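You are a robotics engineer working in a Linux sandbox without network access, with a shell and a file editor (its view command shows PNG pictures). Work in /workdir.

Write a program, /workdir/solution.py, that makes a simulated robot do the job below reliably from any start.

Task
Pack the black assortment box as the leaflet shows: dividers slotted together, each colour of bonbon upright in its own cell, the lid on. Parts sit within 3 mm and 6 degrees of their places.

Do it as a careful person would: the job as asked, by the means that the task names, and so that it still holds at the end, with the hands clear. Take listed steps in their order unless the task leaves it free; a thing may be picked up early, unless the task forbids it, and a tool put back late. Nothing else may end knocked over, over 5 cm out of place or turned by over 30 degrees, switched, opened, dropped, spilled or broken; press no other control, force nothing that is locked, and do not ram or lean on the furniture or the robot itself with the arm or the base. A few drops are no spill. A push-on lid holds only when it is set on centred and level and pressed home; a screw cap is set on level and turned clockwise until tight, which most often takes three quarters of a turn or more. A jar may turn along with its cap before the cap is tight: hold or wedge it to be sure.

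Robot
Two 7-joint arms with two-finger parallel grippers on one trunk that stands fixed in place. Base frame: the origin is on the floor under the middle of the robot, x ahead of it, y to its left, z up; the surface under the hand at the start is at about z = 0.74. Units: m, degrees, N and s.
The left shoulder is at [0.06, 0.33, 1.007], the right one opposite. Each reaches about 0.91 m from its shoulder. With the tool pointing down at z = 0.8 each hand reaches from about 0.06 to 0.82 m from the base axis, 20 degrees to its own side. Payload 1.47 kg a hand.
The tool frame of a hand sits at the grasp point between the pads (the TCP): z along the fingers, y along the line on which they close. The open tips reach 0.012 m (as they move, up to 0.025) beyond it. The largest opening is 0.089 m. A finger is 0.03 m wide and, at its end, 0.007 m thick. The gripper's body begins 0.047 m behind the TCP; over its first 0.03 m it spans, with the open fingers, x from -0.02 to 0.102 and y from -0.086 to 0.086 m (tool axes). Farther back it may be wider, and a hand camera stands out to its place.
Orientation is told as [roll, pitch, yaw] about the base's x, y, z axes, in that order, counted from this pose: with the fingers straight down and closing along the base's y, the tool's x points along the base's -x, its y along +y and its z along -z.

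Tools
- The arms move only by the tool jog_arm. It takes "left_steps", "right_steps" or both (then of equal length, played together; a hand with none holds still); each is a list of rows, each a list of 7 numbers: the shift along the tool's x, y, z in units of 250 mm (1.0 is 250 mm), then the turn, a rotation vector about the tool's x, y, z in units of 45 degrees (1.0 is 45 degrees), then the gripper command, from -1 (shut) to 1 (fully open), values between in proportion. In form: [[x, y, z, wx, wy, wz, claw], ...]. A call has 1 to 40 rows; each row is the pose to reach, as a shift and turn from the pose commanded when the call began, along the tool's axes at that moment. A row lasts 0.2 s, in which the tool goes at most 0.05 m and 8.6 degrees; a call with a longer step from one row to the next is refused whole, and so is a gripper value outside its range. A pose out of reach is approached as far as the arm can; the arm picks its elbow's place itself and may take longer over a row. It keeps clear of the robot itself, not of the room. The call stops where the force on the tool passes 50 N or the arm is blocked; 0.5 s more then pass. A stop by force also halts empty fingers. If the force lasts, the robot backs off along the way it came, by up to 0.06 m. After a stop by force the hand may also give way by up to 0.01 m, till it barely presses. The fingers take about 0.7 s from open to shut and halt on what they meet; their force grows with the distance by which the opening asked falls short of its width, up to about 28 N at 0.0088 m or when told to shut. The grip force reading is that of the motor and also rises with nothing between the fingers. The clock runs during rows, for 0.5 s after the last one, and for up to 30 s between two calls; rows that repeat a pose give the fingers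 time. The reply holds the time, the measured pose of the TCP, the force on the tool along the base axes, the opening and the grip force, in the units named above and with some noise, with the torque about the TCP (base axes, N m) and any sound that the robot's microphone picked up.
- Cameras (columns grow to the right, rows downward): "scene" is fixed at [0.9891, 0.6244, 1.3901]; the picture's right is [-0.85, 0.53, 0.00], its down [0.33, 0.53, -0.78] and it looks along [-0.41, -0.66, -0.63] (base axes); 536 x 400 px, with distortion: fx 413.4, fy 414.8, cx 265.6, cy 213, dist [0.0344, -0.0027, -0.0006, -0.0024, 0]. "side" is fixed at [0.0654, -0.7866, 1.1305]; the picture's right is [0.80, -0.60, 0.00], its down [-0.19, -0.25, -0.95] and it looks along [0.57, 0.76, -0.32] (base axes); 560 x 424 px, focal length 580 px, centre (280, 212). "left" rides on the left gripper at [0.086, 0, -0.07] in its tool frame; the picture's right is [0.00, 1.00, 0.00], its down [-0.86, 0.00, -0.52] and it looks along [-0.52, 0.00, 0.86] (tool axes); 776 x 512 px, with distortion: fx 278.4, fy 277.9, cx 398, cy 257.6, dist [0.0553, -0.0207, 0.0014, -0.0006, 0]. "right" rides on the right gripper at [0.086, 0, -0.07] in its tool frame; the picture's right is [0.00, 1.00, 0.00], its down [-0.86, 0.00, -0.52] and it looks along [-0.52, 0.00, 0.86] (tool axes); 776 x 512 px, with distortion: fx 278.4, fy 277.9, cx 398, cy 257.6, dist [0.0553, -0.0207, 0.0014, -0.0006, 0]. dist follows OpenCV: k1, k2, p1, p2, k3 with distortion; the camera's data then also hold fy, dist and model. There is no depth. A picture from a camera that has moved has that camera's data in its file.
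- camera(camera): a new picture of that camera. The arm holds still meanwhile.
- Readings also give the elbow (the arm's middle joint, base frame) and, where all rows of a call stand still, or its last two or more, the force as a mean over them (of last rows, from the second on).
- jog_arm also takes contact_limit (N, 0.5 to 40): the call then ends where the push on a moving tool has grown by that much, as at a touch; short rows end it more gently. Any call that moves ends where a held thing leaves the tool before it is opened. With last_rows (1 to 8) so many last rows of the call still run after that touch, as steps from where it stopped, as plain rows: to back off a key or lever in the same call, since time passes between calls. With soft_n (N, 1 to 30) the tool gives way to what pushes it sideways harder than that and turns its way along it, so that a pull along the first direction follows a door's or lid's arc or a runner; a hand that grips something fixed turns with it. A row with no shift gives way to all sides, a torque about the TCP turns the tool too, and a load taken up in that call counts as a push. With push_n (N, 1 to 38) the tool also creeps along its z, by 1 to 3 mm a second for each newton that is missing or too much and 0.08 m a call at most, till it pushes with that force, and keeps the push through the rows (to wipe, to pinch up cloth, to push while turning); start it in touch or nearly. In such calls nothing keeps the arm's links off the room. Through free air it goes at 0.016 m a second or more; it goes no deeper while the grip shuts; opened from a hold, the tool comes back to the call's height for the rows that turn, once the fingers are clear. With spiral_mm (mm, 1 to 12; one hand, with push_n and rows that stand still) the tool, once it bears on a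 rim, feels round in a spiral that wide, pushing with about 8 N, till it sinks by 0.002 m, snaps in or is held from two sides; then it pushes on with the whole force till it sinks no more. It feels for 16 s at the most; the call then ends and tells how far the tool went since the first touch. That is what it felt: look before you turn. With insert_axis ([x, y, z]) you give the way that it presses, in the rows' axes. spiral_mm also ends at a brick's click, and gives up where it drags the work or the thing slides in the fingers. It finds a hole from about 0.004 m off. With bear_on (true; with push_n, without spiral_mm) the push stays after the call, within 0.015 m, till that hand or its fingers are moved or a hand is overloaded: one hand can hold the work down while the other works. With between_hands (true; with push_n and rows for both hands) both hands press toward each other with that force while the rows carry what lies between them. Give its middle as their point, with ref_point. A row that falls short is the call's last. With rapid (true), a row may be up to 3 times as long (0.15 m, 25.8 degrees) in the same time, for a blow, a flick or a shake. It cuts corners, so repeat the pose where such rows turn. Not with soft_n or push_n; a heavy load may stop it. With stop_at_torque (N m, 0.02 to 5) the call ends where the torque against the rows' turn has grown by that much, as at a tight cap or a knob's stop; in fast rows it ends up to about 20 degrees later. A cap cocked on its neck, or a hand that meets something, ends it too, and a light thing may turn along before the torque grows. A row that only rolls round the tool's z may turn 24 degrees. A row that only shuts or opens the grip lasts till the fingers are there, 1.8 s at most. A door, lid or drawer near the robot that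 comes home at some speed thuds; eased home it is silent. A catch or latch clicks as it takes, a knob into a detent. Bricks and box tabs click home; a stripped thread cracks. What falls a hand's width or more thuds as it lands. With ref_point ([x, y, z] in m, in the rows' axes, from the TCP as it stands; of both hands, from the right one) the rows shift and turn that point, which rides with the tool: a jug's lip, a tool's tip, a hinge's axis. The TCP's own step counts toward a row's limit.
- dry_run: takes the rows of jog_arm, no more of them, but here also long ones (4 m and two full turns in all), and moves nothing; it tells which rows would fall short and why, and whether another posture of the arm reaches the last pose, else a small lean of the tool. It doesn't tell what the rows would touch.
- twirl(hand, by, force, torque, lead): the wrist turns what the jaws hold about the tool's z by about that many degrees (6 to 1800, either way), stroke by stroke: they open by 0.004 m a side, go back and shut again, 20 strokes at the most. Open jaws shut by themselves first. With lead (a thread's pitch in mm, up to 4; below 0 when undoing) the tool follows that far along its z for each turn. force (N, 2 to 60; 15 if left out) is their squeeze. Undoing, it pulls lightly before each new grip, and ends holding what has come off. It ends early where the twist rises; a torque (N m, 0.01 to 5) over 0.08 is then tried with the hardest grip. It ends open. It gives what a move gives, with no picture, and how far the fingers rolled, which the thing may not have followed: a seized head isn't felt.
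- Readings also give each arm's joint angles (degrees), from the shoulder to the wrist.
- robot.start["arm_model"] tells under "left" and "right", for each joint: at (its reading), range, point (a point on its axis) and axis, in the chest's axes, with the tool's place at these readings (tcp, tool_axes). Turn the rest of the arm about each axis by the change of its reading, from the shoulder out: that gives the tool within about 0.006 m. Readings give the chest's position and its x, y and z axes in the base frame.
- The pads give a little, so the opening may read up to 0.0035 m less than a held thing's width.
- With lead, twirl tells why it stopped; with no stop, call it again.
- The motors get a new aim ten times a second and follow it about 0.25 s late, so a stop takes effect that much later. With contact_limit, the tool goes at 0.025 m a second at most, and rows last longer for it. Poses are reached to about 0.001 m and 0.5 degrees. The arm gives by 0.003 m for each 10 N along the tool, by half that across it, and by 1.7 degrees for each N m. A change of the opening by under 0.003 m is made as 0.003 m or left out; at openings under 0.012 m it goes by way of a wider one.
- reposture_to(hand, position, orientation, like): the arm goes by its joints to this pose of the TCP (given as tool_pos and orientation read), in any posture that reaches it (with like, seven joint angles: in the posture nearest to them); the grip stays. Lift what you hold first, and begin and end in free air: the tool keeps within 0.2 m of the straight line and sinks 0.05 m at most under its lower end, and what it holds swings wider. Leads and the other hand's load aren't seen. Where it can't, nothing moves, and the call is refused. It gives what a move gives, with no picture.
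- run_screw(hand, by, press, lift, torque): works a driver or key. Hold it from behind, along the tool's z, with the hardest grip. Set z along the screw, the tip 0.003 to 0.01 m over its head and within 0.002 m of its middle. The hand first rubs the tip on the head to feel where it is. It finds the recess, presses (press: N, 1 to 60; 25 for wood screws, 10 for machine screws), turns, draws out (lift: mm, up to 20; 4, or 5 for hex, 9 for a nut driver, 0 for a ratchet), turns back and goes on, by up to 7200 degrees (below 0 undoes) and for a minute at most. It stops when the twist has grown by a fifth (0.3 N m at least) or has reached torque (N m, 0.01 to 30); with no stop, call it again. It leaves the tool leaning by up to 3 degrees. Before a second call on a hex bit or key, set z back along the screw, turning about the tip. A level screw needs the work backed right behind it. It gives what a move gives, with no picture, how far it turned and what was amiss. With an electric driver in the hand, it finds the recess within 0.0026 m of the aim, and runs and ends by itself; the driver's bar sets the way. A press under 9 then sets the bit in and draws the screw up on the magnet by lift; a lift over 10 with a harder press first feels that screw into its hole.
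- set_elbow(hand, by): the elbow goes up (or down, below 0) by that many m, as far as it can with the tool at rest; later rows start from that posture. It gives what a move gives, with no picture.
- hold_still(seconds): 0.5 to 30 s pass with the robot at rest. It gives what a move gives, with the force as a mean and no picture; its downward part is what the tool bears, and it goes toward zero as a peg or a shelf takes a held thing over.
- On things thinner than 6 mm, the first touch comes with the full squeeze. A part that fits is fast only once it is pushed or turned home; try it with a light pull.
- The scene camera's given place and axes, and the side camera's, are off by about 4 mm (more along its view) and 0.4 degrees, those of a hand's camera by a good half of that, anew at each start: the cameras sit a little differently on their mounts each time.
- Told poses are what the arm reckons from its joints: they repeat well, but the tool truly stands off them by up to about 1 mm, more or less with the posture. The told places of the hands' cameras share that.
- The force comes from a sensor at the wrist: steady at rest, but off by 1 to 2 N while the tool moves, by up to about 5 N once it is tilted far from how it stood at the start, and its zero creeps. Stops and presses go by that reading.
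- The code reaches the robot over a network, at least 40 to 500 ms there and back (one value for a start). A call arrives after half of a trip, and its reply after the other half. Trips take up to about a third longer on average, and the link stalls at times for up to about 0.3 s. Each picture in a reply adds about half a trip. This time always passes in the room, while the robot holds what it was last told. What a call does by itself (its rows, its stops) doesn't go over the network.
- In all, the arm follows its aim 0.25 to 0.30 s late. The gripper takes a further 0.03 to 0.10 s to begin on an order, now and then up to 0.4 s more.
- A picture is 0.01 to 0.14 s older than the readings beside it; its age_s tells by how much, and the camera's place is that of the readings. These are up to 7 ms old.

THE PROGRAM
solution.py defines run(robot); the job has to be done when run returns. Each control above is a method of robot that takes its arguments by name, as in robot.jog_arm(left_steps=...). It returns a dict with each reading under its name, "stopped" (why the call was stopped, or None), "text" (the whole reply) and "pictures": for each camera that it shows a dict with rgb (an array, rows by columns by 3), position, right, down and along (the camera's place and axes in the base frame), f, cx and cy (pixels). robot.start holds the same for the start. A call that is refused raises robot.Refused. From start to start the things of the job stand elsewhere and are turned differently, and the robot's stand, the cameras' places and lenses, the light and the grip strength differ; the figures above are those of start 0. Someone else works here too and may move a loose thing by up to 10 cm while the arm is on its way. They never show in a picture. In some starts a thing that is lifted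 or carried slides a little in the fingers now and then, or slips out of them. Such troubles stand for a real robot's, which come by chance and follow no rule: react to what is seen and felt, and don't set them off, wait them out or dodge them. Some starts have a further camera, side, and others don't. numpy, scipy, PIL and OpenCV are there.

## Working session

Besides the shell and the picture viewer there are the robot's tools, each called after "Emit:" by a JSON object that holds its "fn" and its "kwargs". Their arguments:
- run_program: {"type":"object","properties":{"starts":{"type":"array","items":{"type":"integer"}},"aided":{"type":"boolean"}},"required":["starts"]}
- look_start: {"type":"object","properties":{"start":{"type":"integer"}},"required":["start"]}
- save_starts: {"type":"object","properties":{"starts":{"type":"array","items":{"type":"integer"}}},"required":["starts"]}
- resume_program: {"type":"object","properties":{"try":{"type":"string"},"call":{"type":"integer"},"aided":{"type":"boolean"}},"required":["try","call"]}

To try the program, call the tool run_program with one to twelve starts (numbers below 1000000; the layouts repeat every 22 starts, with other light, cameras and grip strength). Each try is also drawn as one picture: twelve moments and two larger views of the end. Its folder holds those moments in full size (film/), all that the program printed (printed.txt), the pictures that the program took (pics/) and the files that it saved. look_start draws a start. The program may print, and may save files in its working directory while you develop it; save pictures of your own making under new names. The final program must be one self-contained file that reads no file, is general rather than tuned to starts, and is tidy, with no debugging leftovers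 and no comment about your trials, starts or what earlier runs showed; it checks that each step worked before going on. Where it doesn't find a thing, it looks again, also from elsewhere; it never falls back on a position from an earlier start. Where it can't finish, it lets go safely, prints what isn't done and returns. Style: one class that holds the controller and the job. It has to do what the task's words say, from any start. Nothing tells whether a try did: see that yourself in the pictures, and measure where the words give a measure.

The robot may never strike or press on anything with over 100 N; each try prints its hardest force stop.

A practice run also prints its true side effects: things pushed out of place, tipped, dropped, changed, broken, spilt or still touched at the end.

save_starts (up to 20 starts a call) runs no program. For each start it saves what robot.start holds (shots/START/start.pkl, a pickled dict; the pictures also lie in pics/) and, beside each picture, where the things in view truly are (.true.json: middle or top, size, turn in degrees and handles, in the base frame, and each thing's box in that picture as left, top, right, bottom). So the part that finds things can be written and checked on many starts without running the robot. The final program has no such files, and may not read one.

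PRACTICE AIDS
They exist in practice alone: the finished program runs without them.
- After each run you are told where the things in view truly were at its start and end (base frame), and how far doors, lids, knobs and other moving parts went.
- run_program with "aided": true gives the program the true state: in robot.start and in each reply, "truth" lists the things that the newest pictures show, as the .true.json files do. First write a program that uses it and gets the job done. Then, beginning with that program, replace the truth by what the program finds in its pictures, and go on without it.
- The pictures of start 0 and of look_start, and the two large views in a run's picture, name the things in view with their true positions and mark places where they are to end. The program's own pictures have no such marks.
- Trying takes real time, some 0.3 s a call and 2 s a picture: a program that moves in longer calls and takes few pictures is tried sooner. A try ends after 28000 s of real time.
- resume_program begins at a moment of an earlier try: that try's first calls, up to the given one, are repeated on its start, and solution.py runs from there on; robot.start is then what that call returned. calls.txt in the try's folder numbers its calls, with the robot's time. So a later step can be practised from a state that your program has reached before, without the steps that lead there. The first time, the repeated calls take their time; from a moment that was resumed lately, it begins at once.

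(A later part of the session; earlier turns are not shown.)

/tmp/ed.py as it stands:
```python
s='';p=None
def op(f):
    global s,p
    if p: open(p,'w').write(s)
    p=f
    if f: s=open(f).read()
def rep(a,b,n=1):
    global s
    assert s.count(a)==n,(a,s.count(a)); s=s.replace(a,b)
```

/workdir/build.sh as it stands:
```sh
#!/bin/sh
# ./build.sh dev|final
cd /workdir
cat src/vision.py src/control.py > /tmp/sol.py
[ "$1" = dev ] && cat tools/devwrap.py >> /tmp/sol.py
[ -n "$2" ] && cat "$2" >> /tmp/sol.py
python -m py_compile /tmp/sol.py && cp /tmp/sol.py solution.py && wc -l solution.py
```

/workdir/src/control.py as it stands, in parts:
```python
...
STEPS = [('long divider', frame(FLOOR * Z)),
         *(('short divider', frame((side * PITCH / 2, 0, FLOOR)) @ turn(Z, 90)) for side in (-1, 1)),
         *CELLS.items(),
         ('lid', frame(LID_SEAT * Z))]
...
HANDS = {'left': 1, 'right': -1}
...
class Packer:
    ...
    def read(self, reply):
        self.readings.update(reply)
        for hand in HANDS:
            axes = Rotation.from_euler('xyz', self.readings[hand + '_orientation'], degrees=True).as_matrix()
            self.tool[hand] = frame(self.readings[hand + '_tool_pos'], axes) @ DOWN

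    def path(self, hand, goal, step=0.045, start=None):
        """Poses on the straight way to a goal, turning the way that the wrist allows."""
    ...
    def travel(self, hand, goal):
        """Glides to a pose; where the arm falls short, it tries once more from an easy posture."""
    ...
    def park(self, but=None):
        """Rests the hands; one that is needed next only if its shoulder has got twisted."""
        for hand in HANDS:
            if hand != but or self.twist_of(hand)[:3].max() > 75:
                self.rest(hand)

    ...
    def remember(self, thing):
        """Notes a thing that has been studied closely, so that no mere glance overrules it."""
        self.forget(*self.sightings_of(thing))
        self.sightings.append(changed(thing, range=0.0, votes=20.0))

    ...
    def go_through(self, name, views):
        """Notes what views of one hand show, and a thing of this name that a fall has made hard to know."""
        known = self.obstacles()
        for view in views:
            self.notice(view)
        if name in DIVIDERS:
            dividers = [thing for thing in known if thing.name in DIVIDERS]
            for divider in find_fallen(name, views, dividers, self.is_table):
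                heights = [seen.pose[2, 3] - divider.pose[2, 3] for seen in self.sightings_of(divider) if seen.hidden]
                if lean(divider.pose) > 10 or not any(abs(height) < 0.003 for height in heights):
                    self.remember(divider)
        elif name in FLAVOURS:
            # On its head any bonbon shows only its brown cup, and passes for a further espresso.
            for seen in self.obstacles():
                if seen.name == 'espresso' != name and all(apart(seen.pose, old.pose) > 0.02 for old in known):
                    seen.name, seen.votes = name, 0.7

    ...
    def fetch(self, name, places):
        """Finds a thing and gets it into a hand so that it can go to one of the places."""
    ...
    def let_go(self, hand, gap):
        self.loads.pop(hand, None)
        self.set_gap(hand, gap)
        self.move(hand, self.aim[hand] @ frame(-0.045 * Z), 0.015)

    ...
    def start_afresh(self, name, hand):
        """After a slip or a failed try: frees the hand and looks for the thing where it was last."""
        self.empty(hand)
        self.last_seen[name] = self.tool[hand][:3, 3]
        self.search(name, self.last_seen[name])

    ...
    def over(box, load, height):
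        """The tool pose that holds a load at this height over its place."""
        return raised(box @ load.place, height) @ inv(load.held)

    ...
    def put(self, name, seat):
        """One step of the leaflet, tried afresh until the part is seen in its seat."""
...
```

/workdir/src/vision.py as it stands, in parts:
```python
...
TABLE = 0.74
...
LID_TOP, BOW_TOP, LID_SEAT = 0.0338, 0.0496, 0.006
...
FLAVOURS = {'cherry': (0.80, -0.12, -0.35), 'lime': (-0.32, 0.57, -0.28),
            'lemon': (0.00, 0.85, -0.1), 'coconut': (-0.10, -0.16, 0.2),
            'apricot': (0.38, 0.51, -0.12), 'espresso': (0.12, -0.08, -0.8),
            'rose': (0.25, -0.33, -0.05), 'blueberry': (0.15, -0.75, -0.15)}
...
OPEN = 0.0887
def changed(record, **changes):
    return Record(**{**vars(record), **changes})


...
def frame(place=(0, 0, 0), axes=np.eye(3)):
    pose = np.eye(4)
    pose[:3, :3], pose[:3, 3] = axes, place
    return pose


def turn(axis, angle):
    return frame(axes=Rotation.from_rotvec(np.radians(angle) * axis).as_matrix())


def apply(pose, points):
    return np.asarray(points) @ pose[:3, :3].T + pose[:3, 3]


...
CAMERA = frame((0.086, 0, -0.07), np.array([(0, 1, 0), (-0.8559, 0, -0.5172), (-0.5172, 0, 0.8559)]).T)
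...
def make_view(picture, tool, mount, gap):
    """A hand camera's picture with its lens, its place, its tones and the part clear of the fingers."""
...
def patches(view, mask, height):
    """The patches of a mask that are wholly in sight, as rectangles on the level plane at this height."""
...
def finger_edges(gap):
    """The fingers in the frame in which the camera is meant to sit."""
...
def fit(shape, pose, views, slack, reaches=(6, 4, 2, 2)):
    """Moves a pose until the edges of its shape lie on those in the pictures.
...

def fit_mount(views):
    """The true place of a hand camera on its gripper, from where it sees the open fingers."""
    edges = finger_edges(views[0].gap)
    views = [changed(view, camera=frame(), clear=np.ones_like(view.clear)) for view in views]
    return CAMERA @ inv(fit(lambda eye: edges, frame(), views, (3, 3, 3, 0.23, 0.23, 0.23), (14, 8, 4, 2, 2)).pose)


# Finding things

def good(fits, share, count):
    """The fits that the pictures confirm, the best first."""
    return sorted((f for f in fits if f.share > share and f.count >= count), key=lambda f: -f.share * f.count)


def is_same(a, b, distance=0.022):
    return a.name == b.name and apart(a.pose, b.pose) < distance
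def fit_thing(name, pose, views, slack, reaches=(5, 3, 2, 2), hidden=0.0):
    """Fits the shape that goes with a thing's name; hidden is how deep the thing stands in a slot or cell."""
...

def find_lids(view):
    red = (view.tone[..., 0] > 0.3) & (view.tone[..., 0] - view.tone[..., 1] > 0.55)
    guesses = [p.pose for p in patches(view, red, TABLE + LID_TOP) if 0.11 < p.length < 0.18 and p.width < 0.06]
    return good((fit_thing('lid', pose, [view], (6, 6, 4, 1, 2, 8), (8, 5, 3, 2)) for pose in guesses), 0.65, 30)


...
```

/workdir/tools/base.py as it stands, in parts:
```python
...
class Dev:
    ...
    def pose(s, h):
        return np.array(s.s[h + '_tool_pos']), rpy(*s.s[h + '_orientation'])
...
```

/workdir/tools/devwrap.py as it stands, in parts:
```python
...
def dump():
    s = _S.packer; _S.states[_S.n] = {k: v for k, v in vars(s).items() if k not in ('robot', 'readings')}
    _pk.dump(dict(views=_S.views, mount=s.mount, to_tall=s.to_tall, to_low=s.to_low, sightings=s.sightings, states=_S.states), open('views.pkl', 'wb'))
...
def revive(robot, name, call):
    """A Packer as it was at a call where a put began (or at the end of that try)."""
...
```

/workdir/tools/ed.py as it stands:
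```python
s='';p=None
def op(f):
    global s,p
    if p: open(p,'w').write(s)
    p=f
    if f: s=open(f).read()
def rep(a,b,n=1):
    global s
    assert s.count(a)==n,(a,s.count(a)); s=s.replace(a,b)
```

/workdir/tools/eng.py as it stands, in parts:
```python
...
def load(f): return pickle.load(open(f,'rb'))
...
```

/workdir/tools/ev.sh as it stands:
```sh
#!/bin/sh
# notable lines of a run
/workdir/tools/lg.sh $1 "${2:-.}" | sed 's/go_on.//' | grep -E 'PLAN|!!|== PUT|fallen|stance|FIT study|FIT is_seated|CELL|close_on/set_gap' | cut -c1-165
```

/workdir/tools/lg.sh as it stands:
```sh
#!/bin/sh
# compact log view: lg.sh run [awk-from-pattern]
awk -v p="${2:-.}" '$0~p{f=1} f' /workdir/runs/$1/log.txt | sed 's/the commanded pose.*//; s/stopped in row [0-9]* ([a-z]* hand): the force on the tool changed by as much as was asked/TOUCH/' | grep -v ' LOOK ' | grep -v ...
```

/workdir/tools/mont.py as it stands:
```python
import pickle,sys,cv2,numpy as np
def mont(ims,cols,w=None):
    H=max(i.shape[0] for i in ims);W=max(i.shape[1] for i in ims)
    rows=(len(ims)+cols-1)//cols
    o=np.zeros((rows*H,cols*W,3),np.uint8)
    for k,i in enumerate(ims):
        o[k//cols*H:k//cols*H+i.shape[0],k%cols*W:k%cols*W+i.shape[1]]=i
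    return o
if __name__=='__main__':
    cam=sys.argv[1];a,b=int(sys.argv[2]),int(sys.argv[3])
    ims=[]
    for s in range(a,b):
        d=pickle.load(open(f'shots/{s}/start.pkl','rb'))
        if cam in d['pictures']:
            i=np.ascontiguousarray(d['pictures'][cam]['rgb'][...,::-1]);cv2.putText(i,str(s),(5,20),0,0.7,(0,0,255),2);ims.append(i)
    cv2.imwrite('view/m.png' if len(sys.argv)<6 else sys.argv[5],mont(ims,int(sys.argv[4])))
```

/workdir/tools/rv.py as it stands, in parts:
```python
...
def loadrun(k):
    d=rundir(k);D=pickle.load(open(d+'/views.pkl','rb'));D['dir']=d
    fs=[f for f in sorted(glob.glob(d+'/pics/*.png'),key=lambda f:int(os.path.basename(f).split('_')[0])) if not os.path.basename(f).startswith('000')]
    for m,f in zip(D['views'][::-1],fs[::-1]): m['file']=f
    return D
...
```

```bash
cd /workdir; cat runs/036_start81/printed.txt; ls runs/036_start81/pics | grep png | tr '\n' ' '; sed -n 140,200p runs/036_start81/calls.txt | cut -c1-150; python - <<'E'
import sys; sys.path.insert(0,'/workdir/tools')
from rv import *
for r in sorted(glob.glob('runs/035*')):
    D=loadrun(os.path.basename(r)); out=[]
    for m in D['views']:
        for t in m['truth']:
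            if t['name']=='assortment box':
                c=tuple(np.round(np.array(t['centre'][:2])*1e3).astype(int).tolist())+(t['yaw'],)
                if not out or out[-1][0]!=c: out.append((c,m['n']))
    print(r,out)
E
```

```text
Stopped: the lid was not found. Not done: lid.
000_left.png 000_right.png 000_scene.png 000_side.png 003_left.png 004_right.png 006_left.png 007_right.png 009_left.png 010_right.png 014_left.png 020_left.png 022_left.png 029_left.png 033_left.png 038_left.png 043_left.png 048_left.png 061_right.png 064_right.png 066_right.png 069_right.png 074_right.png 078_right.png 083_right.png 088_right.png 092_right.png 102_right.png 105_right.png 109_left.png 111_left.png 116_left.png 127_left.png 129_left.png 131_left.png 133_left.png 137_right.png 139_right.png 141_right.png 145_left.png 149_right.png 151_right.png 153_right.png 156_right.png 164_right.png 166_right.png 168_right.png 170_right.png 175_right.png 182_right.png 187_left.png 189_left.png 193_left.png 197_left.png 201_left.png 205_left.png 210_left.png 221_left.png 223_left.png 227_right.png 229_right.png 233_right.png 237_right.png 241_right.png 246_right.png 250_right.png 260_left.png 262_left.png 264_left.png 266_left.png 271_left.png 275_left.png 279_left.png 283_left.png 287_left.png 297_right.png 299_right.png 302_right.png 304_right.png 308_right.png 315_right.png 318_right.png 320_right.png 323_right.png 330_right.png 332_right.png 335_right.png 338_right.png 344_right.png 346_right.png 349_right.png 352_right.png 357_right.png 364_right.png 366_right.png 368_right.png 371_right.png 376_right.png 378_right.png 381_right.png 385_right.png 390_right.png 393_left.png 397_right.png 400_left.png 402_left.png 404_left.png 406_left.png 410_left.png 418_right.png 420_right.png 422_right.png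 424_right.png 427_right.png 432_right.png 435_right.png 437_right.png 441_right.png 446_right.png 449_left.png 451_left.png 460_right.png 463_left.png 473_right.png 476_left.png 483_right.png 486_left.png 492_left.png 501_right.png 504_left.png 515_right.png 518_left.png 525_right.png 529_left.png 531_left.png 534_left.png 538_left.png 542_left.png 549_left.png 551_left.png 553_left.png 555_left.png 557_left.png 559_left.png 563_left.png 564_right.png 566_left.png 567_right.png 569_left.png 570_right.png 574_left.png 575_right.png 577_left.png 578_right.png 580_left.png 581_right.png 585_left.png 586_right.png 588_left.png 589_right.png 591_left.png 592_right.png 140 259.1 s jog_arm
141 259.2 s camera
142 260.2 s jog_arm
143 261.3 s jog_arm
144 264.4 s jog_arm
145 264.5 s camera
146 265.9 s jog_arm
147 269.8 s jog_arm
148 271.3 s jog_arm
149 272.4 s jog_arm
150 273.7 s jog_arm
151 275.6 s jog_arm
152 275.7 s camera
153 280.1 s jog_arm
154 282.1 s reposture_to
155 286.3 s jog_arm
156 286.5 s camera
157 289.6 s jog_arm
158 289.7 s camera
159 291.2 s jog_arm
160 296.0 s jog_arm
161 296.2 s camera
162 297.6 s jog_arm
163 299.5 s jog_arm
164 300.6 s jog_arm
165 300.9 s camera
166 302.3 s jog_arm
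167 304.4 s jog_arm
168 305.3 s jog_arm
169 305.5 s camera
170 306.9 s jog_arm
171 309.0 s jog_arm
172 309.9 s jog_arm
173 310.0 s camera
174 311.4 s jog_arm
175 313.5 s jog_arm
176 314.4 s jog_arm
177 314.5 s camera
178 315.9 s jog_arm
179 317.9 s jog_arm
180 321.4 s jog_arm
181 324.5 s jog_arm
182 325.6 s jog_arm
183 327.2 s jog_arm
184 331.4 s jog_arm
185 335.0 s reposture_to
186 339.2 s jog_arm
187 339.4 s camera
188 341.5 s jog_arm
189 341.7 s camera
190 346.9 s jog_arm
191 351.0 s jog_arm
192 351.1 s camera
193 354.1 s jog_arm
194 354.2 s camera
195 355.2 s jog_arm
196 356.3 s jog_arm
197 360.0 s jog_arm
198 360.2 s camera
199 361.6 s jog_arm
200 363.5 s jog_arm
runs/035_start44 [((653, -40, -90.0), 2), ((653, -41, -90.0), 24), ((654, -41, -90.0), 38), ((652, -41, -90.0), 166)]
runs/035_start45 [((653, 60, -90.0), 2), ((653, 59, -90.0), 24), ((654, 59, -90.0), 38)]
runs/035_start46 [((653, 60, -90.0), 2), ((654, 59, -90.0), 24)]
runs/035_start48 [((603, -40, -90.0), 2), ((604, -41, -90.0), 24)]
runs/035_start49 [((653, 60, -90.0), 2), ((654, 60, -90.0), 38), ((654, 59, -90.0), 52)]
runs/035_start50 [((603, 110, -90.0), 2), ((604, 109, -90.0), 24), ((604, 110, -90.0), 38), ((604, 111, -90.0), 169)]
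runs/035_start51 [((653, 60, -90.0), 2), ((653, 59, -90.0), 24), ((654, 59, -90.0), 38)]
runs/035_start52 [((603, 110, -90.0), 2), ((604, 109, -90.0), 24)]
runs/035_start53 [((603, 10, -90.0), 2), ((604, 9, -90.0), 24), ((604, 10, -90.0), 50), ((604, 9, -90.0), 64)]
runs/035_start54 [((603, -90, -90.0), 2), ((603, -91, -90.0), 24), ((603, -90, -90.0), 53), ((603, -91, -90.0), 158)]
runs/035_start56 [((653, -40, -90.0), 2), ((654, -41, -90.0), 24)]
runs/035_start58 [((603, -40, -90.0), 2), ((603, -41, -90.0), 24), ((604, -41, -90.0), 38)]
```

```bash
cd /workdir; cat tools/mont.py; python - <<'E'
import cv2,numpy as np
fs='061_right 064_right 066_right 069_right 127_left 129_left 131_left 133_left 549_left 551_left 553_left 555_left'.split()
ims=[cv2.resize(cv2.imread(f'runs/036_start81/pics/{f}.png'),(582,384)) for f in fs]
for f,i in zip(fs,ims): cv2.putText(i,f,(5,25),0,0.8,(0,0,255),2)
cv2.imwrite('/tmp/o.png',np.vstack([np.hstack(ims[k:k+3]) for k in range(0,12,3)]))
E
```

```text
import pickle,sys,cv2,numpy as np
def mont(ims,cols,w=None):
    H=max(i.shape[0] for i in ims);W=max(i.shape[1] for i in ims)
    rows=(len(ims)+cols-1)//cols
    o=np.zeros((rows*H,cols*W,3),np.uint8)
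    for k,i in enumerate(ims):
        o[k//cols*H:k//cols*H+i.shape[0],k%cols*W:k%cols*W+i.shape[1]]=i
    return o
if __name__=='__main__':
    cam=sys.argv[1];a,b=int(sys.argv[2]),int(sys.argv[3])
    ims=[]
    for s in range(a,b):
        d=pickle.load(open(f'shots/{s}/start.pkl','rb'))
        if cam in d['pictures']:
            i=np.ascontiguousarray(d['pictures'][cam]['rgb'][...,::-1]);cv2.putText(i,str(s),(5,20),0,0.7,(0,0,255),2);ims.append(i)
    cv2.imwrite('view/m.png' if len(sys.argv)<6 else sys.argv[5],mont(ims,int(sys.argv[4])))
```

View /tmp/o.png

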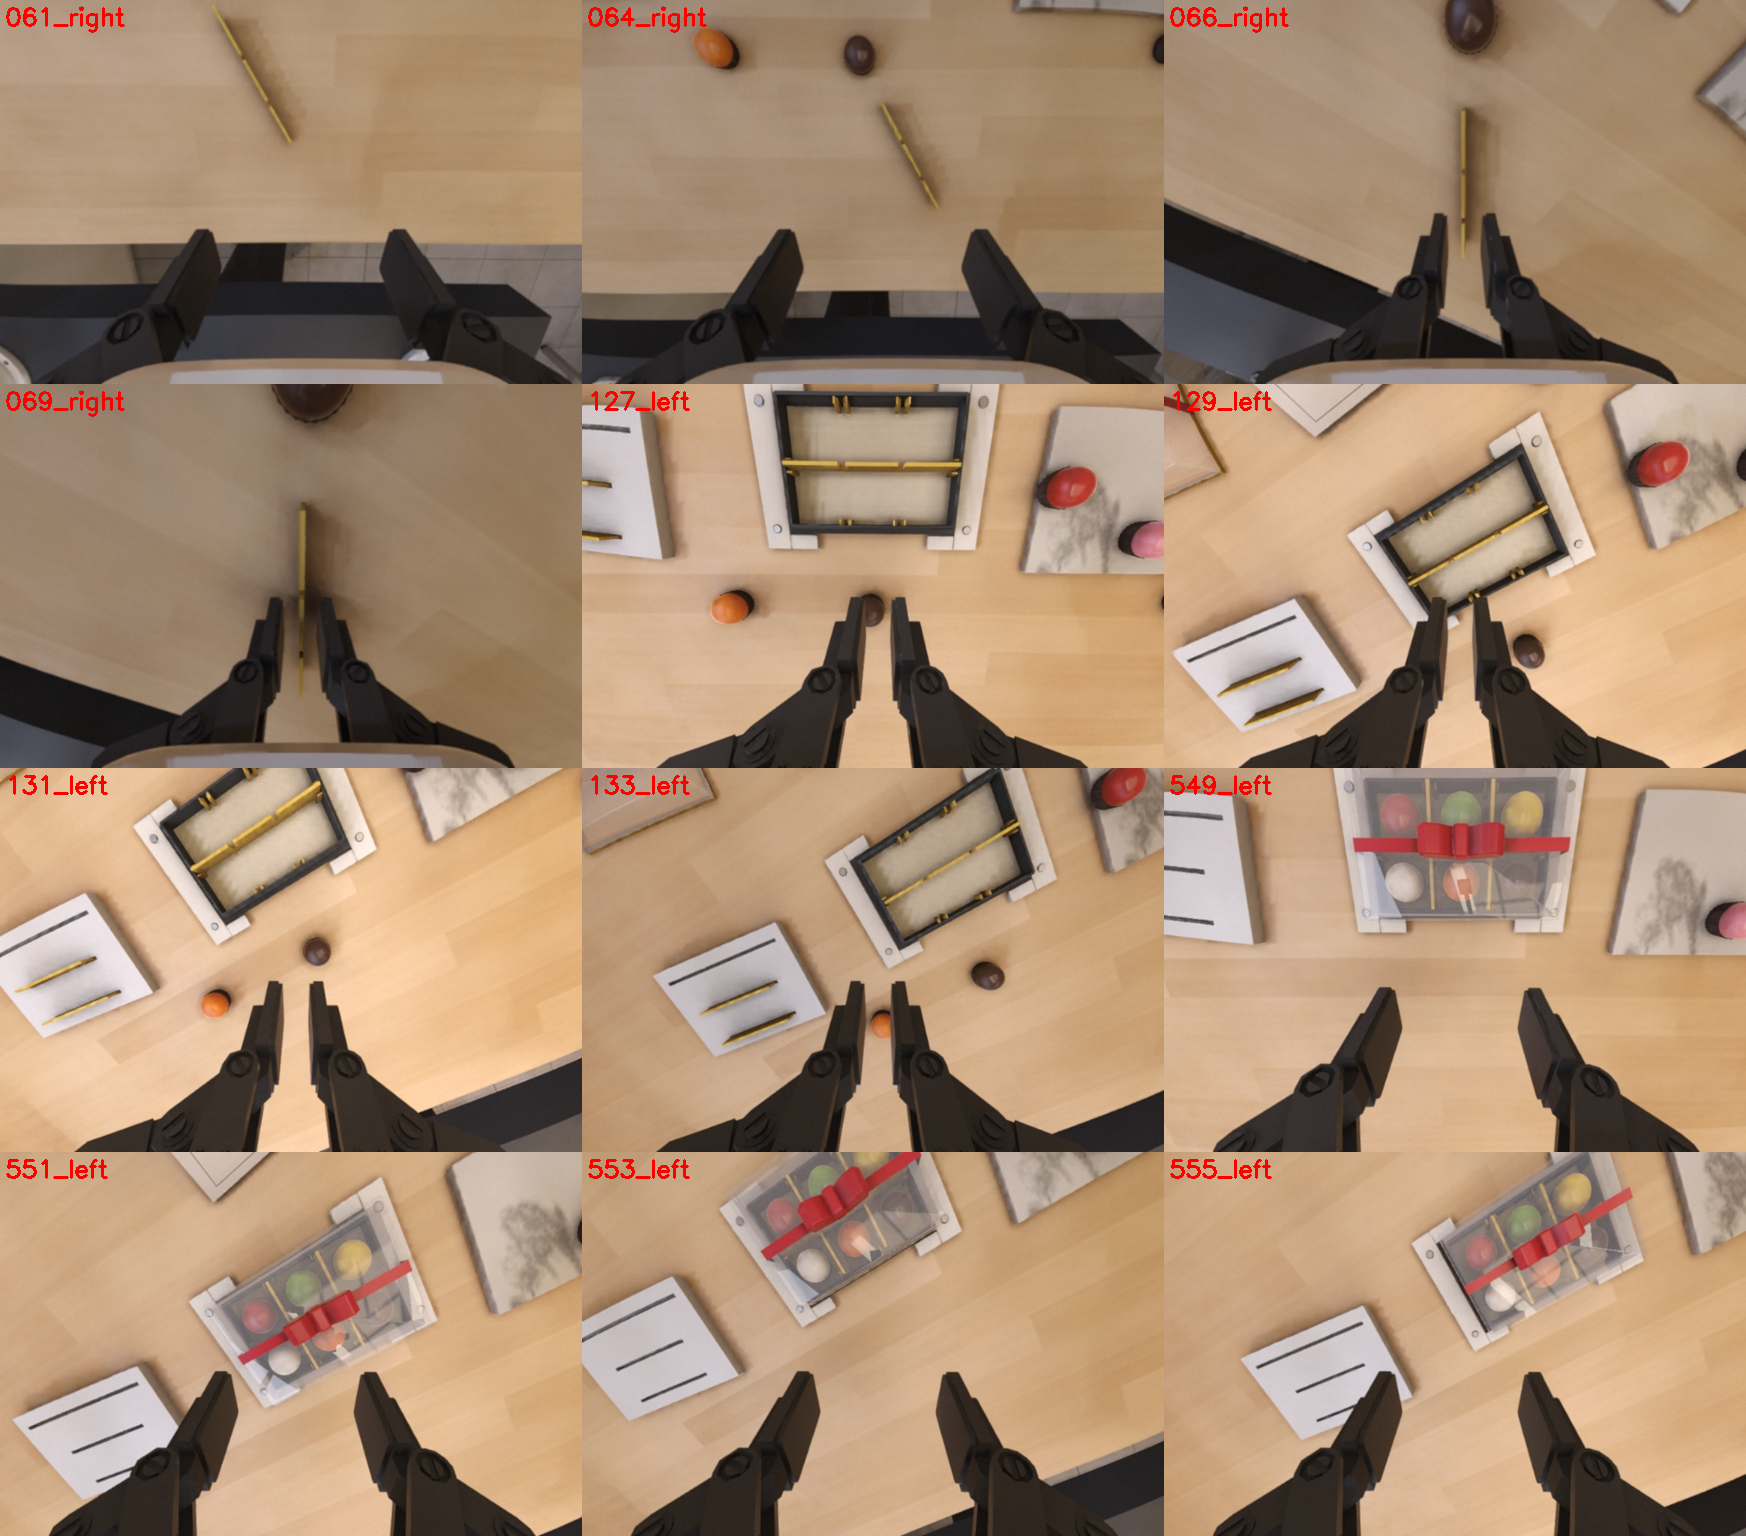

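```bash
cd /workdir; cat runs/036_start81/pics/003_left.json; cat > /tmp/m81.py <<'E'
import sys,json; sys.path.insert(0,'/workdir/tools')
from rv import *
def pic(f):
    p=json.load(open(f[:-4]+'.json')); p['rgb']=cv2.imread(f)[...,::-1]; return p
def first(run,hand): return [f for f in sorted(glob.glob(f'/workdir/runs/{run}/pics/*{hand}.png'))][:4]
def mount(run,hand):
    vs=[make_view(pic(f),frame(),CAMERA,OPEN) for f in first(run,hand)]
    edges = finger_edges(OPEN)
    views = [changed(view, camera=frame(), clear=np.ones_like(view.clear)) for view in vs]
    f=fit(lambda eye: edges, frame(), views, (3, 3, 3, 0.23, 0.23, 0.23), (14, 8, 4, 2, 2))
    return f,views,edges
if __name__=='__main__':
    for r in sorted(glob.glob('/workdir/runs/03[56]_*')):
        r=os.path.basename(r)
        for h in HANDS:
            f,_,_=mount(r,h); m=CAMERA@inv(f.pose); told=None
            print(r,h,np.round((m-CAMERA)[:3,3]*1e3,1),np.round(Rotation.from_matrix(f.pose[:3,:3]).as_rotvec(degrees=True),2),round(f.share,2),f.count, round(pic(first(r,h)[0])['f']))
E
python /tmp/m81.py
```

```text
{"position": [0.5864, 0.2621, 1.0507], "right": [0.0021, -1.0, 0.0036], "down": [-0.855, -0.0, 0.5187], "along": [-0.5187, -0.0042, -0.855], "f": 278.4, "cx": 398.0, "cy": 257.6, "fy": 277.9, "dist": [0.0553, -0.0207, 0.0014, -0.0006, 0], "model": "radial", "age_s": 0.103}035_start44 left [ 2.7 -2.1 -3.6] [ 0.02 -0.13 -0.2 ] 0.94 405 278
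035_start44 right [-0.6  0.2 -0.9] [ 0.03 -0.07 -0.24] 0.94 405 278
035_start45 left [ 1.4  0.3 -0.9] [ 0.05 -0.1   0.01] 0.96 415 278
035_start45 right [-1.5 -2.  -0.6] [0.08 0.14 0.12] 0.95 409 278
035_start46 left [-3.3  2.5  3.4] [ 0.   -0.14 -0.16] 0.96 415 278
035_start46 right [ 1.4  0.6 -0.4] [-0.01  0.03 -0.06] 0.94 408 278
035_start48 left [-2.  -3.   1.9] [-0.01 -0.05  0.02] 0.97 421 278
035_start48 right [-2.2 -1.8  1.8] [0.07 0.08 0.02] 0.97 419 278
035_start49 left [ 3.5  1.2 -2.7] [ 0.04 -0.08 -0.02] 0.94 404 278
035_start49 right [-2.3  1.9 -0.3] [ 0.04 -0.14 -0.21] 0.94 405 278
035_start50 left [-1.1  1.3 -0.5] [-0.01 -0.18 -0.27] 0.96 414 278
035_start50 right [ 1.5  0.3 -1.8] [-0.01  0.08  0.3 ] 0.98 423 278
035_start51 left [-1.6 -0.7  0.4] [ 0.02 -0.08 -0.01] 0.94 406 278
035_start51 right [ 1.7  0.4 -1.5] [-0.01  0.03  0.04] 0.95 411 278
035_start52 left [ 0.4 -1.1 -3.8] [ 0.05 -0.03  0.15] 0.96 414 278
035_start52 right [-4.9 -0.5  3.6] [ 0.02 -0.07 -0.11] 0.99 426 278
035_start53 left [-3.8  2.   0.6] [ 0.02 -0.19 -0.17] 0.97 421 278
035_start53 right [ 0.7  0.2 -0.9] [-0.07  0.03 -0.13] 0.97 418 278
035_start54 left [-0.5  1.5  2.9] [-0.06 -0.07 -0.15] 0.99 427 278
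035_start54 right [ 2.6 -2.9 -3.1] [-0.06  0.12  0.14] 0.95 411 278
035_start56 left [-2.4 -3.4  2. ] [-0.13  0.07  0.11] 0.93 400 278
035_start56 right [ 3.  -0.2 -4.2] [ 0.03  0.   -0.03] 0.95 411 278
035_start58 left [ 4.6  2.  -3.9] [ 0.02 -0.12  0.01] 0.97 417 278
035_start58 right [-4.1 -0.4  2.3] [-0.01  0.04  0.14] 0.97 420 278
036_start60 left [-0.1  0.6  3.9] [-0.02 -0.07  0.08] 0.95 411 278
036_start60 right [ 1.8 -1.3 -2. ] [-0.03  0.03  0.02] 0.95 409 278
036_start62 left [-1.   1.   0.5] [-0.02 -0.14 -0.12] 0.94 407 278
036_start62 right [ 0.7 -2.  -2.4] [0.08 0.02 0.04] 0.96 413 278
036_start63 left [ 2.3 -0.2 -5.1] [0.08 0.01 0.01] 0.96 416 278
036_start63 right [-0.2 -2.4 -0.8] [-0.04  0.04 -0.14] 0.96 416 278
036_start69 left [-2.8 -1.2  4.8] [ 0.05 -0.11 -0.05] 0.95 410 278
036_start69 right [1.2 1.6 0.3] [0.07 0.01 0.06] 0.95 410 278
036_start71 left [-0.7  0.1  1.8] [-0.08 -0.1  -0.04] 0.95 412 278
036_start71 right [-2.6 -0.  -1.3] [-0.01  0.07  0.03] 0.95 411 278
036_start77 left [ 1.   0.7 -2.7] [ 0.01 -0.17 -0.07] 0.96 414 278
036_start77 right [ 2.5  0.4 -3.3] [-0.03 -0.03 -0.16] 0.98 422 278
036_start79 left [-1.2  0.2 -2.3] [ 0.03 -0.1   0.02] 0.96 416 278
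036_start79 right [-0.1 -1.4 -1. ] [ 0.04 -0.02  0.09] 0.97 421 278
036_start81 left [-0.   1.4  6.5] [-0.07 -0.01  0.04] 0.3 129 278
036_start81 right [-1.4 -1.1  0.4] [ 0.05 -0.02  0.01] 0.96 415 278
036_start83 left [-2.  -0.8  3.4] [ 0.05 -0.02  0.23] 0.95 412 278
036_start83 right [-0.4 -1.2  0.2] [-0.03  0.04 -0.09] 0.95 412 278
036_start87 left [-0.  -0.4 -2.7] [-0.01 -0.01  0.04] 0.93 403 278
036_start87 right [-2.1  0.3  6.2] [-0.09  0.05  0.07] 0.95 409 278
036_start91 left [-1.4 -3.4  1.9] [-0.04  0.02  0.07] 0.95 410 278
036_start91 right [ 0.3 -0.8  1. ] [-0.1  -0.03 -0.11] 0.95 411 278
036_start92 left [-0.3 -0.6 -2.6] [ 0.05 -0.18 -0.17] 0.97 417 278
036_start92 right [-1.5  0.4 -1.6] [-0.02 -0.12 -0.02] 0.96 415 278
```

```bash
cd /workdir; cat > /tmp/m2.py <<'E'
exec(open('/tmp/m81.py').read().split("if __name__")[0])
import time
f,views,edges=mount('036_start81','left')
t=time.time()
for p in [(0,0,0)]+list(product((-0.004,0.004),repeat=3)):
    g=fit(lambda eye: edges, frame(p), views, (4,4,4, 0.23, 0.23, 0.23), (14, 8, 4, 2, 2))
    print(p,np.round((CAMERA@inv(g.pose)-CAMERA)[:3,3]*1e3,1),np.round(g.pose[:3,3]*1e3,1),round(g.share,2))
print(time.time()-t)
E
python /tmp/m2.py
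```

```text
(0, 0, 0) [0.  1.5 6.6] [-1.5  3.4 -5.6] 0.3
(-0.004, -0.004, -0.004) [-6.2  1.5  6.6] [-1.5 -1.9 -8.8] 0.95
(-0.004, -0.004, 0.004) [-6.2  1.5  6.6] [-1.5 -2.  -8.8] 0.95
(-0.004, 0.004, -0.004) [-6.2  1.5  6.6] [-1.5 -1.9 -8.9] 0.95
(-0.004, 0.004, 0.004) [12.4 10.7 -8.6] [-10.7   6.2  13.8] 0.34
(0.004, -0.004, -0.004) [-2.5 -1.3  2. ] [ 1.3 -1.1 -3. ] 0.35
(0.004, -0.004, 0.004) [-2.5 -1.3  1.9] [ 1.3 -1.1 -2.9] 0.35
(0.004, 0.004, -0.004) [-6.2  1.4  6.6] [-1.4 -1.9 -8.9] 0.95
(0.004, 0.004, 0.004) [-6.2  1.4  6.6] [-1.4 -1.9 -8.8] 0.95
0.13576126098632812
```

```bash
cd /workdir; python - <<'E'
exec(open('tools/ed.py').read())
op('src/vision.py')
rep("""    return CAMERA @ inv(fit(lambda eye: edges, frame(), views, (3, 3, 3, 0.23, 0.23, 0.23), (14, 8, 4, 2, 2)).pose)
""","""    fits = good((fit(lambda eye: edges, frame(guess), views, (4, 4, 4, 0.23, 0.23, 0.23), (14, 8, 4, 2, 2))
                 for guess in product((0, -0.004, 0.004), (0, -0.004, 0.004), (0, -0.008, 0.008))), 0.5, 0)
    if not fits:
        raise RuntimeError('a hand camera does not show its fingers')
    return CAMERA @ inv(fit(lambda eye: edges, fits[0].pose, views, (3, 3, 3, 0.23, 0.23, 0.23), (2, 2)).pose)
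""")
rep("""# Finding things

def good(fits, share, count):
    \"\"\"The fits that the pictures confirm, the best first.\"\"\"
    return sorted((f for f in fits if f.share > share and f.count >= count), key=lambda f: -f.share * f.count)


""","""# Finding things

""")
rep("""def fit_mount(views):""","""def good(fits, share, count):
    \"\"\"The fits that the pictures confirm, the best first.\"\"\"
    return sorted((f for f in fits if f.share > share and f.count >= count), key=lambda f: -f.share * f.count)


def fit_mount(views):""")
op(None)
E
cat > /tmp/m3.py <<'E'
exec(open('/tmp/m81.py').read().split("if __name__")[0])
for r in sorted(glob.glob('/workdir/runs/03[56]_*')):
    r=os.path.basename(r)
    for h in HANDS:
        f,v,_=mount(r,h); m=CAMERA@inv(f.pose); m2=fit_mount([make_view(pic(f),frame(),CAMERA,OPEN) for f in first(r,h)])
        print(r[-2:],h[0],np.round((m2-m)[:3,3]*1e3,2),np.round(Rotation.from_matrix((inv(m)@m2)[:3,:3]).as_rotvec(degrees=True),2), np.round(Rotation.from_matrix((inv(CAMERA)@m2)[:3,:3]).as_rotvec(degrees=True),2))
E
python /tmp/m3.py
```

```text
44 l [-0.   -0.16  0.  ] [ 0.    0.07 -0.01] [-0.02  0.2   0.19]
44 r [0.01 0.   0.01] [-0.01  0.    0.01] [-0.03  0.07  0.25]
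45 l [ 0.04 -0.16  0.05] [-0.03  0.07 -0.02] [-0.08  0.17 -0.03]
45 r [0.06 0.11 0.07] [-0.05 -0.05  0.  ] [-0.13 -0.19 -0.11]
46 l [ 0.01 -0.05  0.01] [-0.01  0.03 -0.  ] [-0.01  0.16  0.16]
46 r [0.   0.08 0.  ] [-0.   -0.03  0.01] [ 0.01 -0.06  0.07]
48 l [-0.01 -0.16  0.  ] [ 0.    0.07 -0.02] [ 0.01  0.11 -0.04]
48 r [0.06 0.05 0.08] [-0.05 -0.02  0.01] [-0.12 -0.1  -0.01]
49 l [ 0.04 -0.08  0.05] [-0.03  0.03 -0.01] [-0.07  0.11  0.01]
49 r [ 0.01 -0.05  0.01] [-0.01  0.03  0.  ] [-0.05  0.16  0.21]
50 l [-0.02 -0.13 -0.04] [0.02 0.06 0.  ] [0.03 0.24 0.27]
50 r [-0.02 -0.02 -0.02] [ 0.01  0.   -0.02] [ 0.02 -0.07 -0.31]
51 l [ 0.01 -0.13  0.02] [-0.01  0.06 -0.02] [-0.03  0.14 -0.01]
51 r [-0.01  0.04 -0.02] [ 0.01 -0.02  0.  ] [ 0.02 -0.05 -0.03]
52 l [ 0.01 -0.15  0.01] [-0.01  0.06 -0.02] [-0.06  0.09 -0.17]
52 r [ 0.02 -0.06  0.03] [-0.02  0.03 -0.  ] [-0.04  0.1   0.11]
53 l [-0.   -0.15 -0.01] [ 0.    0.07 -0.01] [-0.02  0.26  0.16]
53 r [-0.07  0.11 -0.1 ] [ 0.06 -0.05  0.02] [ 0.13 -0.07  0.15]
54 l [-0.03  0.01 -0.04] [ 0.02 -0.    0.01] [0.09 0.07 0.15]
54 r [-0.06  0.03 -0.09] [ 0.05 -0.02 -0.  ] [ 0.11 -0.14 -0.15]
56 l [-0.1  -0.04 -0.14] [ 0.09  0.02 -0.01] [ 0.22 -0.05 -0.12]
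56 r [ 0.    0.01 -0.  ] [-0.   -0.01  0.  ] [-0.03 -0.01  0.04]
58 l [-0.01 -0.15 -0.03] [ 0.02  0.06 -0.02] [-0.01  0.18 -0.03]
58 r [-0.01  0.   -0.01] [ 0.01 -0.   -0.01] [ 0.02 -0.05 -0.15]
60 l [ 0.02 -0.12  0.03] [-0.02  0.05 -0.02] [ 0.    0.11 -0.1 ]
60 r [-0.03 -0.01 -0.05] [ 0.03  0.   -0.  ] [ 0.06 -0.02 -0.02]
62 l [-0.02 -0.11 -0.04] [ 0.02  0.05 -0.01] [0.04 0.19 0.11]
62 r [ 0.03 -0.06  0.04] [-0.03  0.02 -0.01] [-0.11  0.01 -0.05]
63 l [0.04 0.01 0.04] [-0.03 -0.    0.  ] [-0.11 -0.02 -0.  ]
63 r [-0.04  0.06 -0.07] [ 0.04 -0.02  0.01] [ 0.09 -0.07  0.15]
69 l [ 0.06 -0.19  0.1 ] [-0.06  0.08 -0.02] [-0.11  0.2   0.03]
69 r [0.08 0.04 0.11] [-0.07 -0.02  0.  ] [-0.14 -0.03 -0.05]
71 l [-0.06 -0.12 -0.08] [ 0.05  0.05 -0.01] [0.14 0.16 0.03]
71 r [-0.04  0.08 -0.05] [ 0.03 -0.03  0.01] [ 0.04 -0.1  -0.02]
77 l [-0.02 -0.2  -0.03] [ 0.02  0.08 -0.02] [0.01 0.25 0.05]
77 r [-0.04  0.03 -0.06] [ 0.03 -0.01  0.01] [0.06 0.02 0.17]
79 l [-0.01 -0.15 -0.01] [ 0.01  0.06 -0.02] [-0.02  0.17 -0.04]
79 r [ 0.01 -0.11  0.02] [-0.01  0.04 -0.02] [-0.06  0.07 -0.1 ]
81 l [-6.19 -0.04  0.05] [-0.06 -0.02 -0.25] [ 0.02 -0.01 -0.29]
81 r [ 0.03 -0.07  0.05] [-0.03  0.03 -0.01] [-0.09  0.05 -0.02]
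83 l [ 0.06 -0.16  0.09] [-0.06  0.06 -0.03] [-0.11  0.08 -0.25]
83 r [-0.04  0.1  -0.05] [ 0.03 -0.04  0.01] [ 0.06 -0.08  0.1 ]
87 l [-0.03 -0.04 -0.05] [ 0.03  0.02 -0.01] [ 0.04  0.02 -0.04]
87 r [-0.02  0.04 -0.03] [ 0.02 -0.02  0.  ] [ 0.11 -0.06 -0.06]
91 l [-0.03 -0.1  -0.02] [ 0.02  0.04 -0.02] [ 0.06  0.02 -0.08]
91 r [-0.07 -0.01 -0.09] [0.06 0.01 0.  ] [0.16 0.04 0.11]
92 l [ 0.02 -0.21  0.02] [-0.01  0.09 -0.02] [-0.06  0.27  0.16]
92 r [-0.04 -0.17 -0.06] [ 0.04  0.07 -0.02] [0.05 0.19 0.  ]
```

```bash
cd /workdir; python - <<'E'
exec(open('tools/ed.py').read())
op('src/vision.py')
rep("""    return CAMERA @ inv(fit(lambda eye: edges, fits[0].pose, views, (3, 3, 3, 0.23, 0.23, 0.23), (2, 2)).pose)
""","""    return CAMERA @ inv(fits[0].pose)
""")
op(None)
E
python /tmp/m3.py | awk '{print}' | sort -k3 | sed -n '1,4p;44,48p'; for r in runs/035*; do echo $r $(grep 'PUT lid' $r/log.txt) $(grep 'PUT cherry' $r/log.txt); done
cat > tools/x_lid.py <<'E'
def which(robot, key):
    t = robot.hold_still(seconds=0.5); best = None
    for d in _gl.glob('/workdir/runs/035_start*'):
        nm = d.split('/')[-1]
        call = int([l for l in open(f'{d}/log.txt') if key in l][0].split()[-1])
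        tt = float([l for l in open(f'{d}/calls.txt') if l.startswith(f'{call} ')][0].split()[1])
        p = _pk.load(open(d + '/views.pkl', 'rb'))['states'][call]['box'][:2, 3]
        if best is None or abs(tt + 1.5 - t['t']) < best[0]: best = (abs(tt + 1.5 - t['t']), nm, call)
    L(best)
    s = revive(robot, best[1], best[2]); s.bad_grips = []
    return s, np.random.default_rng(int(t['t']) + SEED)
def run(robot):
    try:
        s, rnd = which(robot, 'PUT lid')
        for k in range(4):
            seat = frame((rnd.uniform(-0.10, 0.0), rnd.uniform(-0.02, 0.05), LID_SEAT)) @ turn(Z, rnd.uniform(-20, 20))
            load = s.fetch('lid', [seat @ turn(Z, yaw) for yaw in (0, 180)])
            s.travel(load.hand, s.over(s.box, load, 0.045))
            s.let_go(load.hand, 0.044)
            s.start_afresh('lid', load.hand)
            L('!! DROP', _r(seat[:2, 3], 1e3, 0), [(_r(apply(inv(s.box), x['centre']), 1e3, 0), x['yaw'], x['tilt']) for x in _S.cur if 'lid' in x['name']])
        s.put(*STEPS[-1]); s.park()
    except Exception: L('!!', _tb.format_exc()); print(_tb.format_exc()[-300:])
    dump()
SEED = 0
E
```

```text
49 l [ 0.    0.01 -0.  ] [-0.   -0.01  0.  ] [-0.04  0.07  0.02]
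48 r [ 0.   -0.02  0.  ] [-0.    0.01 -0.  ] [-0.07 -0.07 -0.02]
91 l [ 0.   -0.04  0.01] [-0.    0.01 -0.  ] [ 0.04 -0.   -0.07]
91 r [ 0.01 -0.    0.01] [-0.  0. -0.] [0.1  0.04 0.11]
45 l [0. 0. 0.] [-0. -0.  0.] [-0.05  0.1  -0.01]
46 r [0.01 0.   0.01] [-0.01 -0.    0.  ] [ 0.01 -0.03  0.06]
60 l [0.01 0.   0.02] [-0.01 -0.    0.  ] [ 0.01  0.06 -0.08]
54 l [0.01 0.02 0.01] [-0.01 -0.01  0.  ] [0.05 0.06 0.15]
69 r [0.02 0.02 0.03] [-0.02 -0.01  0.  ] [-0.09 -0.01 -0.05]
runs/035_start44 == PUT lid at call 143 == PUT cherry at call 52
runs/035_start45 == PUT lid at call 172 == PUT cherry at call 53
runs/035_start46 == PUT lid at call 152 == PUT cherry at call 53
runs/035_start48 == PUT lid at call 152 == PUT cherry at call 53
runs/035_start49 == PUT lid at call 149 == PUT cherry at call 52
runs/035_start50 == PUT lid at call 155 == PUT cherry at call 52
runs/035_start51 == PUT lid at call 140 == PUT cherry at call 52
runs/035_start52 == PUT lid at call 156 == PUT cherry at call 52
runs/035_start53 == PUT lid at call 150 == PUT cherry at call 64
runs/035_start54 == PUT lid at call 143 == PUT cherry at call 53
runs/035_start56 == PUT lid at call 162 == PUT cherry at call 58
runs/035_start58 == PUT lid at call 137 == PUT cherry at call 52
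```

```bash
cd /workdir; python - <<'E'
exec(open('tools/ed.py').read())
op('src/vision.py')
rep("""def find_lids(view):
    red = (view.tone[..., 0] > 0.3) & (view.tone[..., 0] - view.tone[..., 1] > 0.55)
    guesses = [p.pose for p in patches(view, red, TABLE + LID_TOP) if 0.11 < p.length < 0.18 and p.width < 0.06]
    return good((fit_thing('lid', pose, [view], (6, 6, 4, 1, 2, 8), (8, 5, 3, 2)) for pose in guesses), 0.65, 30)
""","""def guess_lids(view, lift):
    \"\"\"Poses of a lid, this high over the table, under each red patch that is as long as its ribbon.\"\"\"
    red = (view.tone[..., 0] > 0.3) & (view.tone[..., 0] - view.tone[..., 1] > 0.55)
    return [patch.pose @ frame(lift * Z) for patch in patches(view, red, TABLE + LID_TOP + lift)
            if 0.11 < patch.length < 0.18 and patch.width < 0.06]


def find_lids(view):
    fits = [fit_thing('lid', pose, [view], (6, 6, 4, 1, 2, 8), (8, 5, 3, 2)) for pose in guess_lids(view, 0)]
    return good(fits, 0.65, 30)


def find_fallen_lid(views):
    \"\"\"The lid where it may lie aslant on the box or on something else; it takes two views.\"\"\"
    ribbon = frame(LID_TOP * Z)
    guesses = [pose @ ribbon @ frame(aside * Y) @ turn(Y, tilt) @ inv(ribbon)
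               for view in views for lift in (0.005, 0.018, 0.031) for pose in guess_lids(view, lift)
               for aside, tilt in product((-0.009, 0, 0.009), (-12, 0, 12))]
    return good((fit_thing('lid', pose, views, (5, 5, 5, 8, 6, 6), (8, 5, 3, 2, 2)) for pose in guesses), 0.65, 45)[:1]
""")
op('src/control.py')
rep("""        elif name in FLAVOURS:
            # On its head""","""        elif name == 'lid':
            for lid in find_fallen_lid(views):
                self.remember(lid)
        else:
            # On its head""")
op(None)
E
./build.sh dev tools/x_lid.py
```

```text
1573 solution.py
```

Emit:
{"fn": "resume_program", "kwargs": {"try": "035_start44", "call": 143, "aided": true}}

```text
start 44: the program ran to its end; ended at 434 s after 72 calls; force stops 0; side effects: none; picture: runs/037_start44/film.png
truly, at the start (base frame, m): long divider middle [0.636, 0.201, 0.755], turned -92.0 degrees; short divider middle [0.556, 0.203, 0.755], turned -92.0 degrees; short divider middle [0.596, 0.202, 0.755], turned -92.0 degrees; lemon bonbon middle [0.432, 0.042, 0.753], turned 23.0 degrees; espresso bonbon middle [0.606, -0.443, 0.753], turned -84.0 degrees; cherry bonbon middle [0.786, -0.134, 0.753], turned -52.0 degrees; apricot bonbon middle [0.546, -0.053, 0.753], turned -141.0 degrees; coconut bonbon middle [0.462, -0.385, 0.753], turned -57.0 degrees; lime bonbon middle [0.523, -0.296, 0.761], turned -30.0 degrees; clear gift lid middle [0.745, 0.262, 0.766], turned -100.0 degrees; rose bonbon middle [0.538, -0.226, 0.761], turned -85.0 degrees; marble slab middle [0.572, -0.251, 0.744], turned -85.0 degrees; blueberry bonbon middle [0.605, -0.275, 0.761], turned -85.0 degrees
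truly, at the end (base frame, m): long divider middle [0.654, -0.041, 0.757], turned -90.0 degrees; short divider middle [0.654, -0.02, 0.757], turned 0.0 degrees; short divider middle [0.654, -0.062, 0.757], turned 0.0 degrees; lemon bonbon middle [0.674, -0.087, 0.759], turned -62.0 degrees; espresso bonbon middle [0.632, -0.081, 0.759], turned -146.0 degrees; cherry bonbon middle [0.675, 0.002, 0.759], turned -49.0 degrees; apricot bonbon middle [0.633, -0.04, 0.759], turned 164.0 degrees; coconut bonbon middle [0.636, 0.002, 0.759], turned 149.0 degrees; lime bonbon middle [0.674, -0.046, 0.759], turned -179.0 degrees; clear gift lid middle [0.654, -0.041, 0.772], turned 90.0 degrees; rose bonbon middle [0.538, -0.226, 0.761], turned -85.0 degrees; blueberry bonbon middle [0.605, -0.275, 0.761], turned -85.0 degrees; marble slab middle [0.572, -0.251, 0.744], turned -85.0 degrees; divider holder middle [0.596, 0.202, 0.746], turned -92.0 degrees
```

```bash
cd /workdir; r=$(ls runs | tail -1); echo $r; tools/ev.sh $r; grep -E 'FIT (carry|confirm)' runs/$r/log.txt | cut -c1-160
```

```text
037_start44
   PLAN lid [746 262 740] lean 0 left yaw -100 tilt 4 cost 0.02 crowd 0.00 room 0.157 twist 87 spare 0.037
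   FIT study lid [745.9 261.5 741.9] y80.2 l1.7 d[0.2 -0.9 -0.2][-0.2 -1.3 -0.0] 0.98/130 TRUE [745 262 766] y-100 t0
   FIT study lid [745.9 262.1 741.6] y80.2 l0.6 d[0.0 0.7 -0.4][0.3 1.0 -0.0] 0.97/64 TRUE [745 262 766] y-100 t0
10 t310 take/close_on/set_gap l [745.6 258.2 804.5] e[1.0 -0.0 -0.0]0.2 F[0.2 -0.1 0.0] g17.9/27.7 q[15 -13 85]
   !! start_afresh lid left
   !! search lid
!! DROP [-35 18] [('[-37 10 45]', 102.0, 12)]
   PLAN lid [660 -7 760] lean 11 left yaw 101 tilt 14 cost 0.11 crowd 0.00 room 0.180 twist -55 spare 0.037
   FIT study lid [660.3 -8.0 760.3] y102.2 l12.2 d[-0.3 0.6 -0.7][0.1 0.5 -0.0] 0.98/130 TRUE [664 -4 785] y102 t12
   FIT study lid [659.9 -7.2 759.6] y102.2 l12.4 d[-0.3 0.8 -0.6][0.1 0.2 0.0] 0.98/65 TRUE [664 -4 785] y102 t12
22 t336 take/close_on/set_gap l [669.3 4.2 822.5] e[0.2 0.1 0.1]0.2 F[0.5 -0.3 0.1] g17.9/28.0 q[9 26 -53]
   !! start_afresh lid left
   !! search lid
!! DROP [-67 4] [('[-71 -2 41]', 95.0, 14)]
   PLAN lid [653 24 756] lean 14 left yaw 95 tilt 14 cost -0.17 crowd 0.00 room 0.207 twist -63 spare 0.093
   FIT study lid [653.5 23.3 757.6] y94.9 l13.7 d[-0.1 -0.6 0.7][0.0 -0.3 -0.0] 0.95/126 TRUE [652 30 781] y95 t14
   FIT study lid [653.2 24.0 757.1] y95.0 l14.0 d[-0.3 0.7 -0.4][0.2 0.3 0.1] 0.94/62 TRUE [652 30 781] y95 t14
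35 t359 take/close_on/set_gap l [651.2 37.5 818.2] e[-0.4 -0.3 0.5]0.2 F[0.9 -0.3 1.0] g17.9/28.1 q[3 27 -57]
   !! start_afresh lid left
   !! search lid
!! DROP [-24 3] [('[-33 -12 48]', 100.0, 12)]
   PLAN lid [646 -12 763] lean 13 left yaw 101 tilt 15 cost -0.05 crowd 0.00 room 0.232 twist -53 spare 0.117
   FIT study lid [645.7 -12.2 763.2] y100.1 l13.3 d[-0.2 0.8 -1.1][-0.1 0.3 0.0] 0.98/130 TRUE [642 -8 788] y100 t12
   FIT study lid [645.4 -11.4 762.9] y100.0 l13.9 d[-0.3 0.9 -0.3][0.1 0.7 0.0] 0.97/64 TRUE [642 -8 788] y100 t12
47 t381 take/close_on/set_gap l [636.1 -0.8 825.0] e[-0.4 -0.2 0.1]0.1 F[0.7 0.0 0.1] g17.9/28.1 q[8 24 -46]
   !! start_afresh lid left
   !! search lid
52 !! REPOSTURE left [23.5, -32.7, -38.6, 137.9, -21.3, 70.0, -2.8] None
!! DROP [-85 49] [('[-81 54 40]', 101.0, 17)]
== PUT lid at call 56
   PLAN lid [702 38 755] lean 16 left yaw 101 tilt 32 cost 0.96 crowd 0.00 room 0.132 twist -63 spare 0.027
   FIT study lid [701.6 37.3 755.0] y101.5 l16.0 d[0.0 -0.1 0.2][-0.0 0.1 -0.0] 1.00/152 TRUE [708 40 780] y101 t17
   FIT study lid [701.8 37.2 755.4] y101.7 l16.1 d[0.1 -0.1 0.4][-0.1 0.7 0.0] 1.00/76 TRUE [708 40 780] y101 t17
61 t412 take/close_on/set_gap l [716.2 55.5 817.7] e[0.2 -0.0 1.0]0.2 F[0.9 0.4 0.1] g17.9/27.7 q[2 20 -71]
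   FIT is_seated lid [654.4 -41.0 745.9] y90.0 l0.6 d[0.6 -0.1 -0.1][0.2 0.5 0.2] 1.00/68 TRUE [654 -41 772] y90 t0
   FIT confirm lid [745.7 262.4 742.1] y80.2 l0.5 d[-0.5 0.7 2.1][-0.1 -0.3 -0.0] 1.00/66 TRUE [745 262 766] y-100 t0
   FIT confirm lid [660.6 -8.6 760.9] y102.1 l11.8 d[0.1 -1.3 0.8][0.3 0.3 0.0] 1.00/66 TRUE [664 -4 785] y102 t12
   FIT confirm lid [653.6 23.9 756.9] y95.0 l14.0 d[0.3 -0.2 0.4][-0.3 0.3 -0.0] 1.00/66 TRUE [652 30 781] y95 t14
   FIT confirm lid [645.9 -13.0 764.3] y100.1 l12.9 d[-0.0 -0.7 1.4][-0.1 0.3 0.0] 1.00/66 TRUE [642 -8 788] y100 t12
   FIT confirm lid [701.6 37.4 754.7] y101.5 l16.0 d[-0.2 -0.2 -0.4][0.4 0.5 0.0] 1.00/76 TRUE [708 40 780] y101 t17
   FIT carry lid [-22.9 -0.0 62.4] y179.9 l148.5 d[0.6 -0.0 -0.3][-0.1 0.2 0.1] 0.91/69 
```

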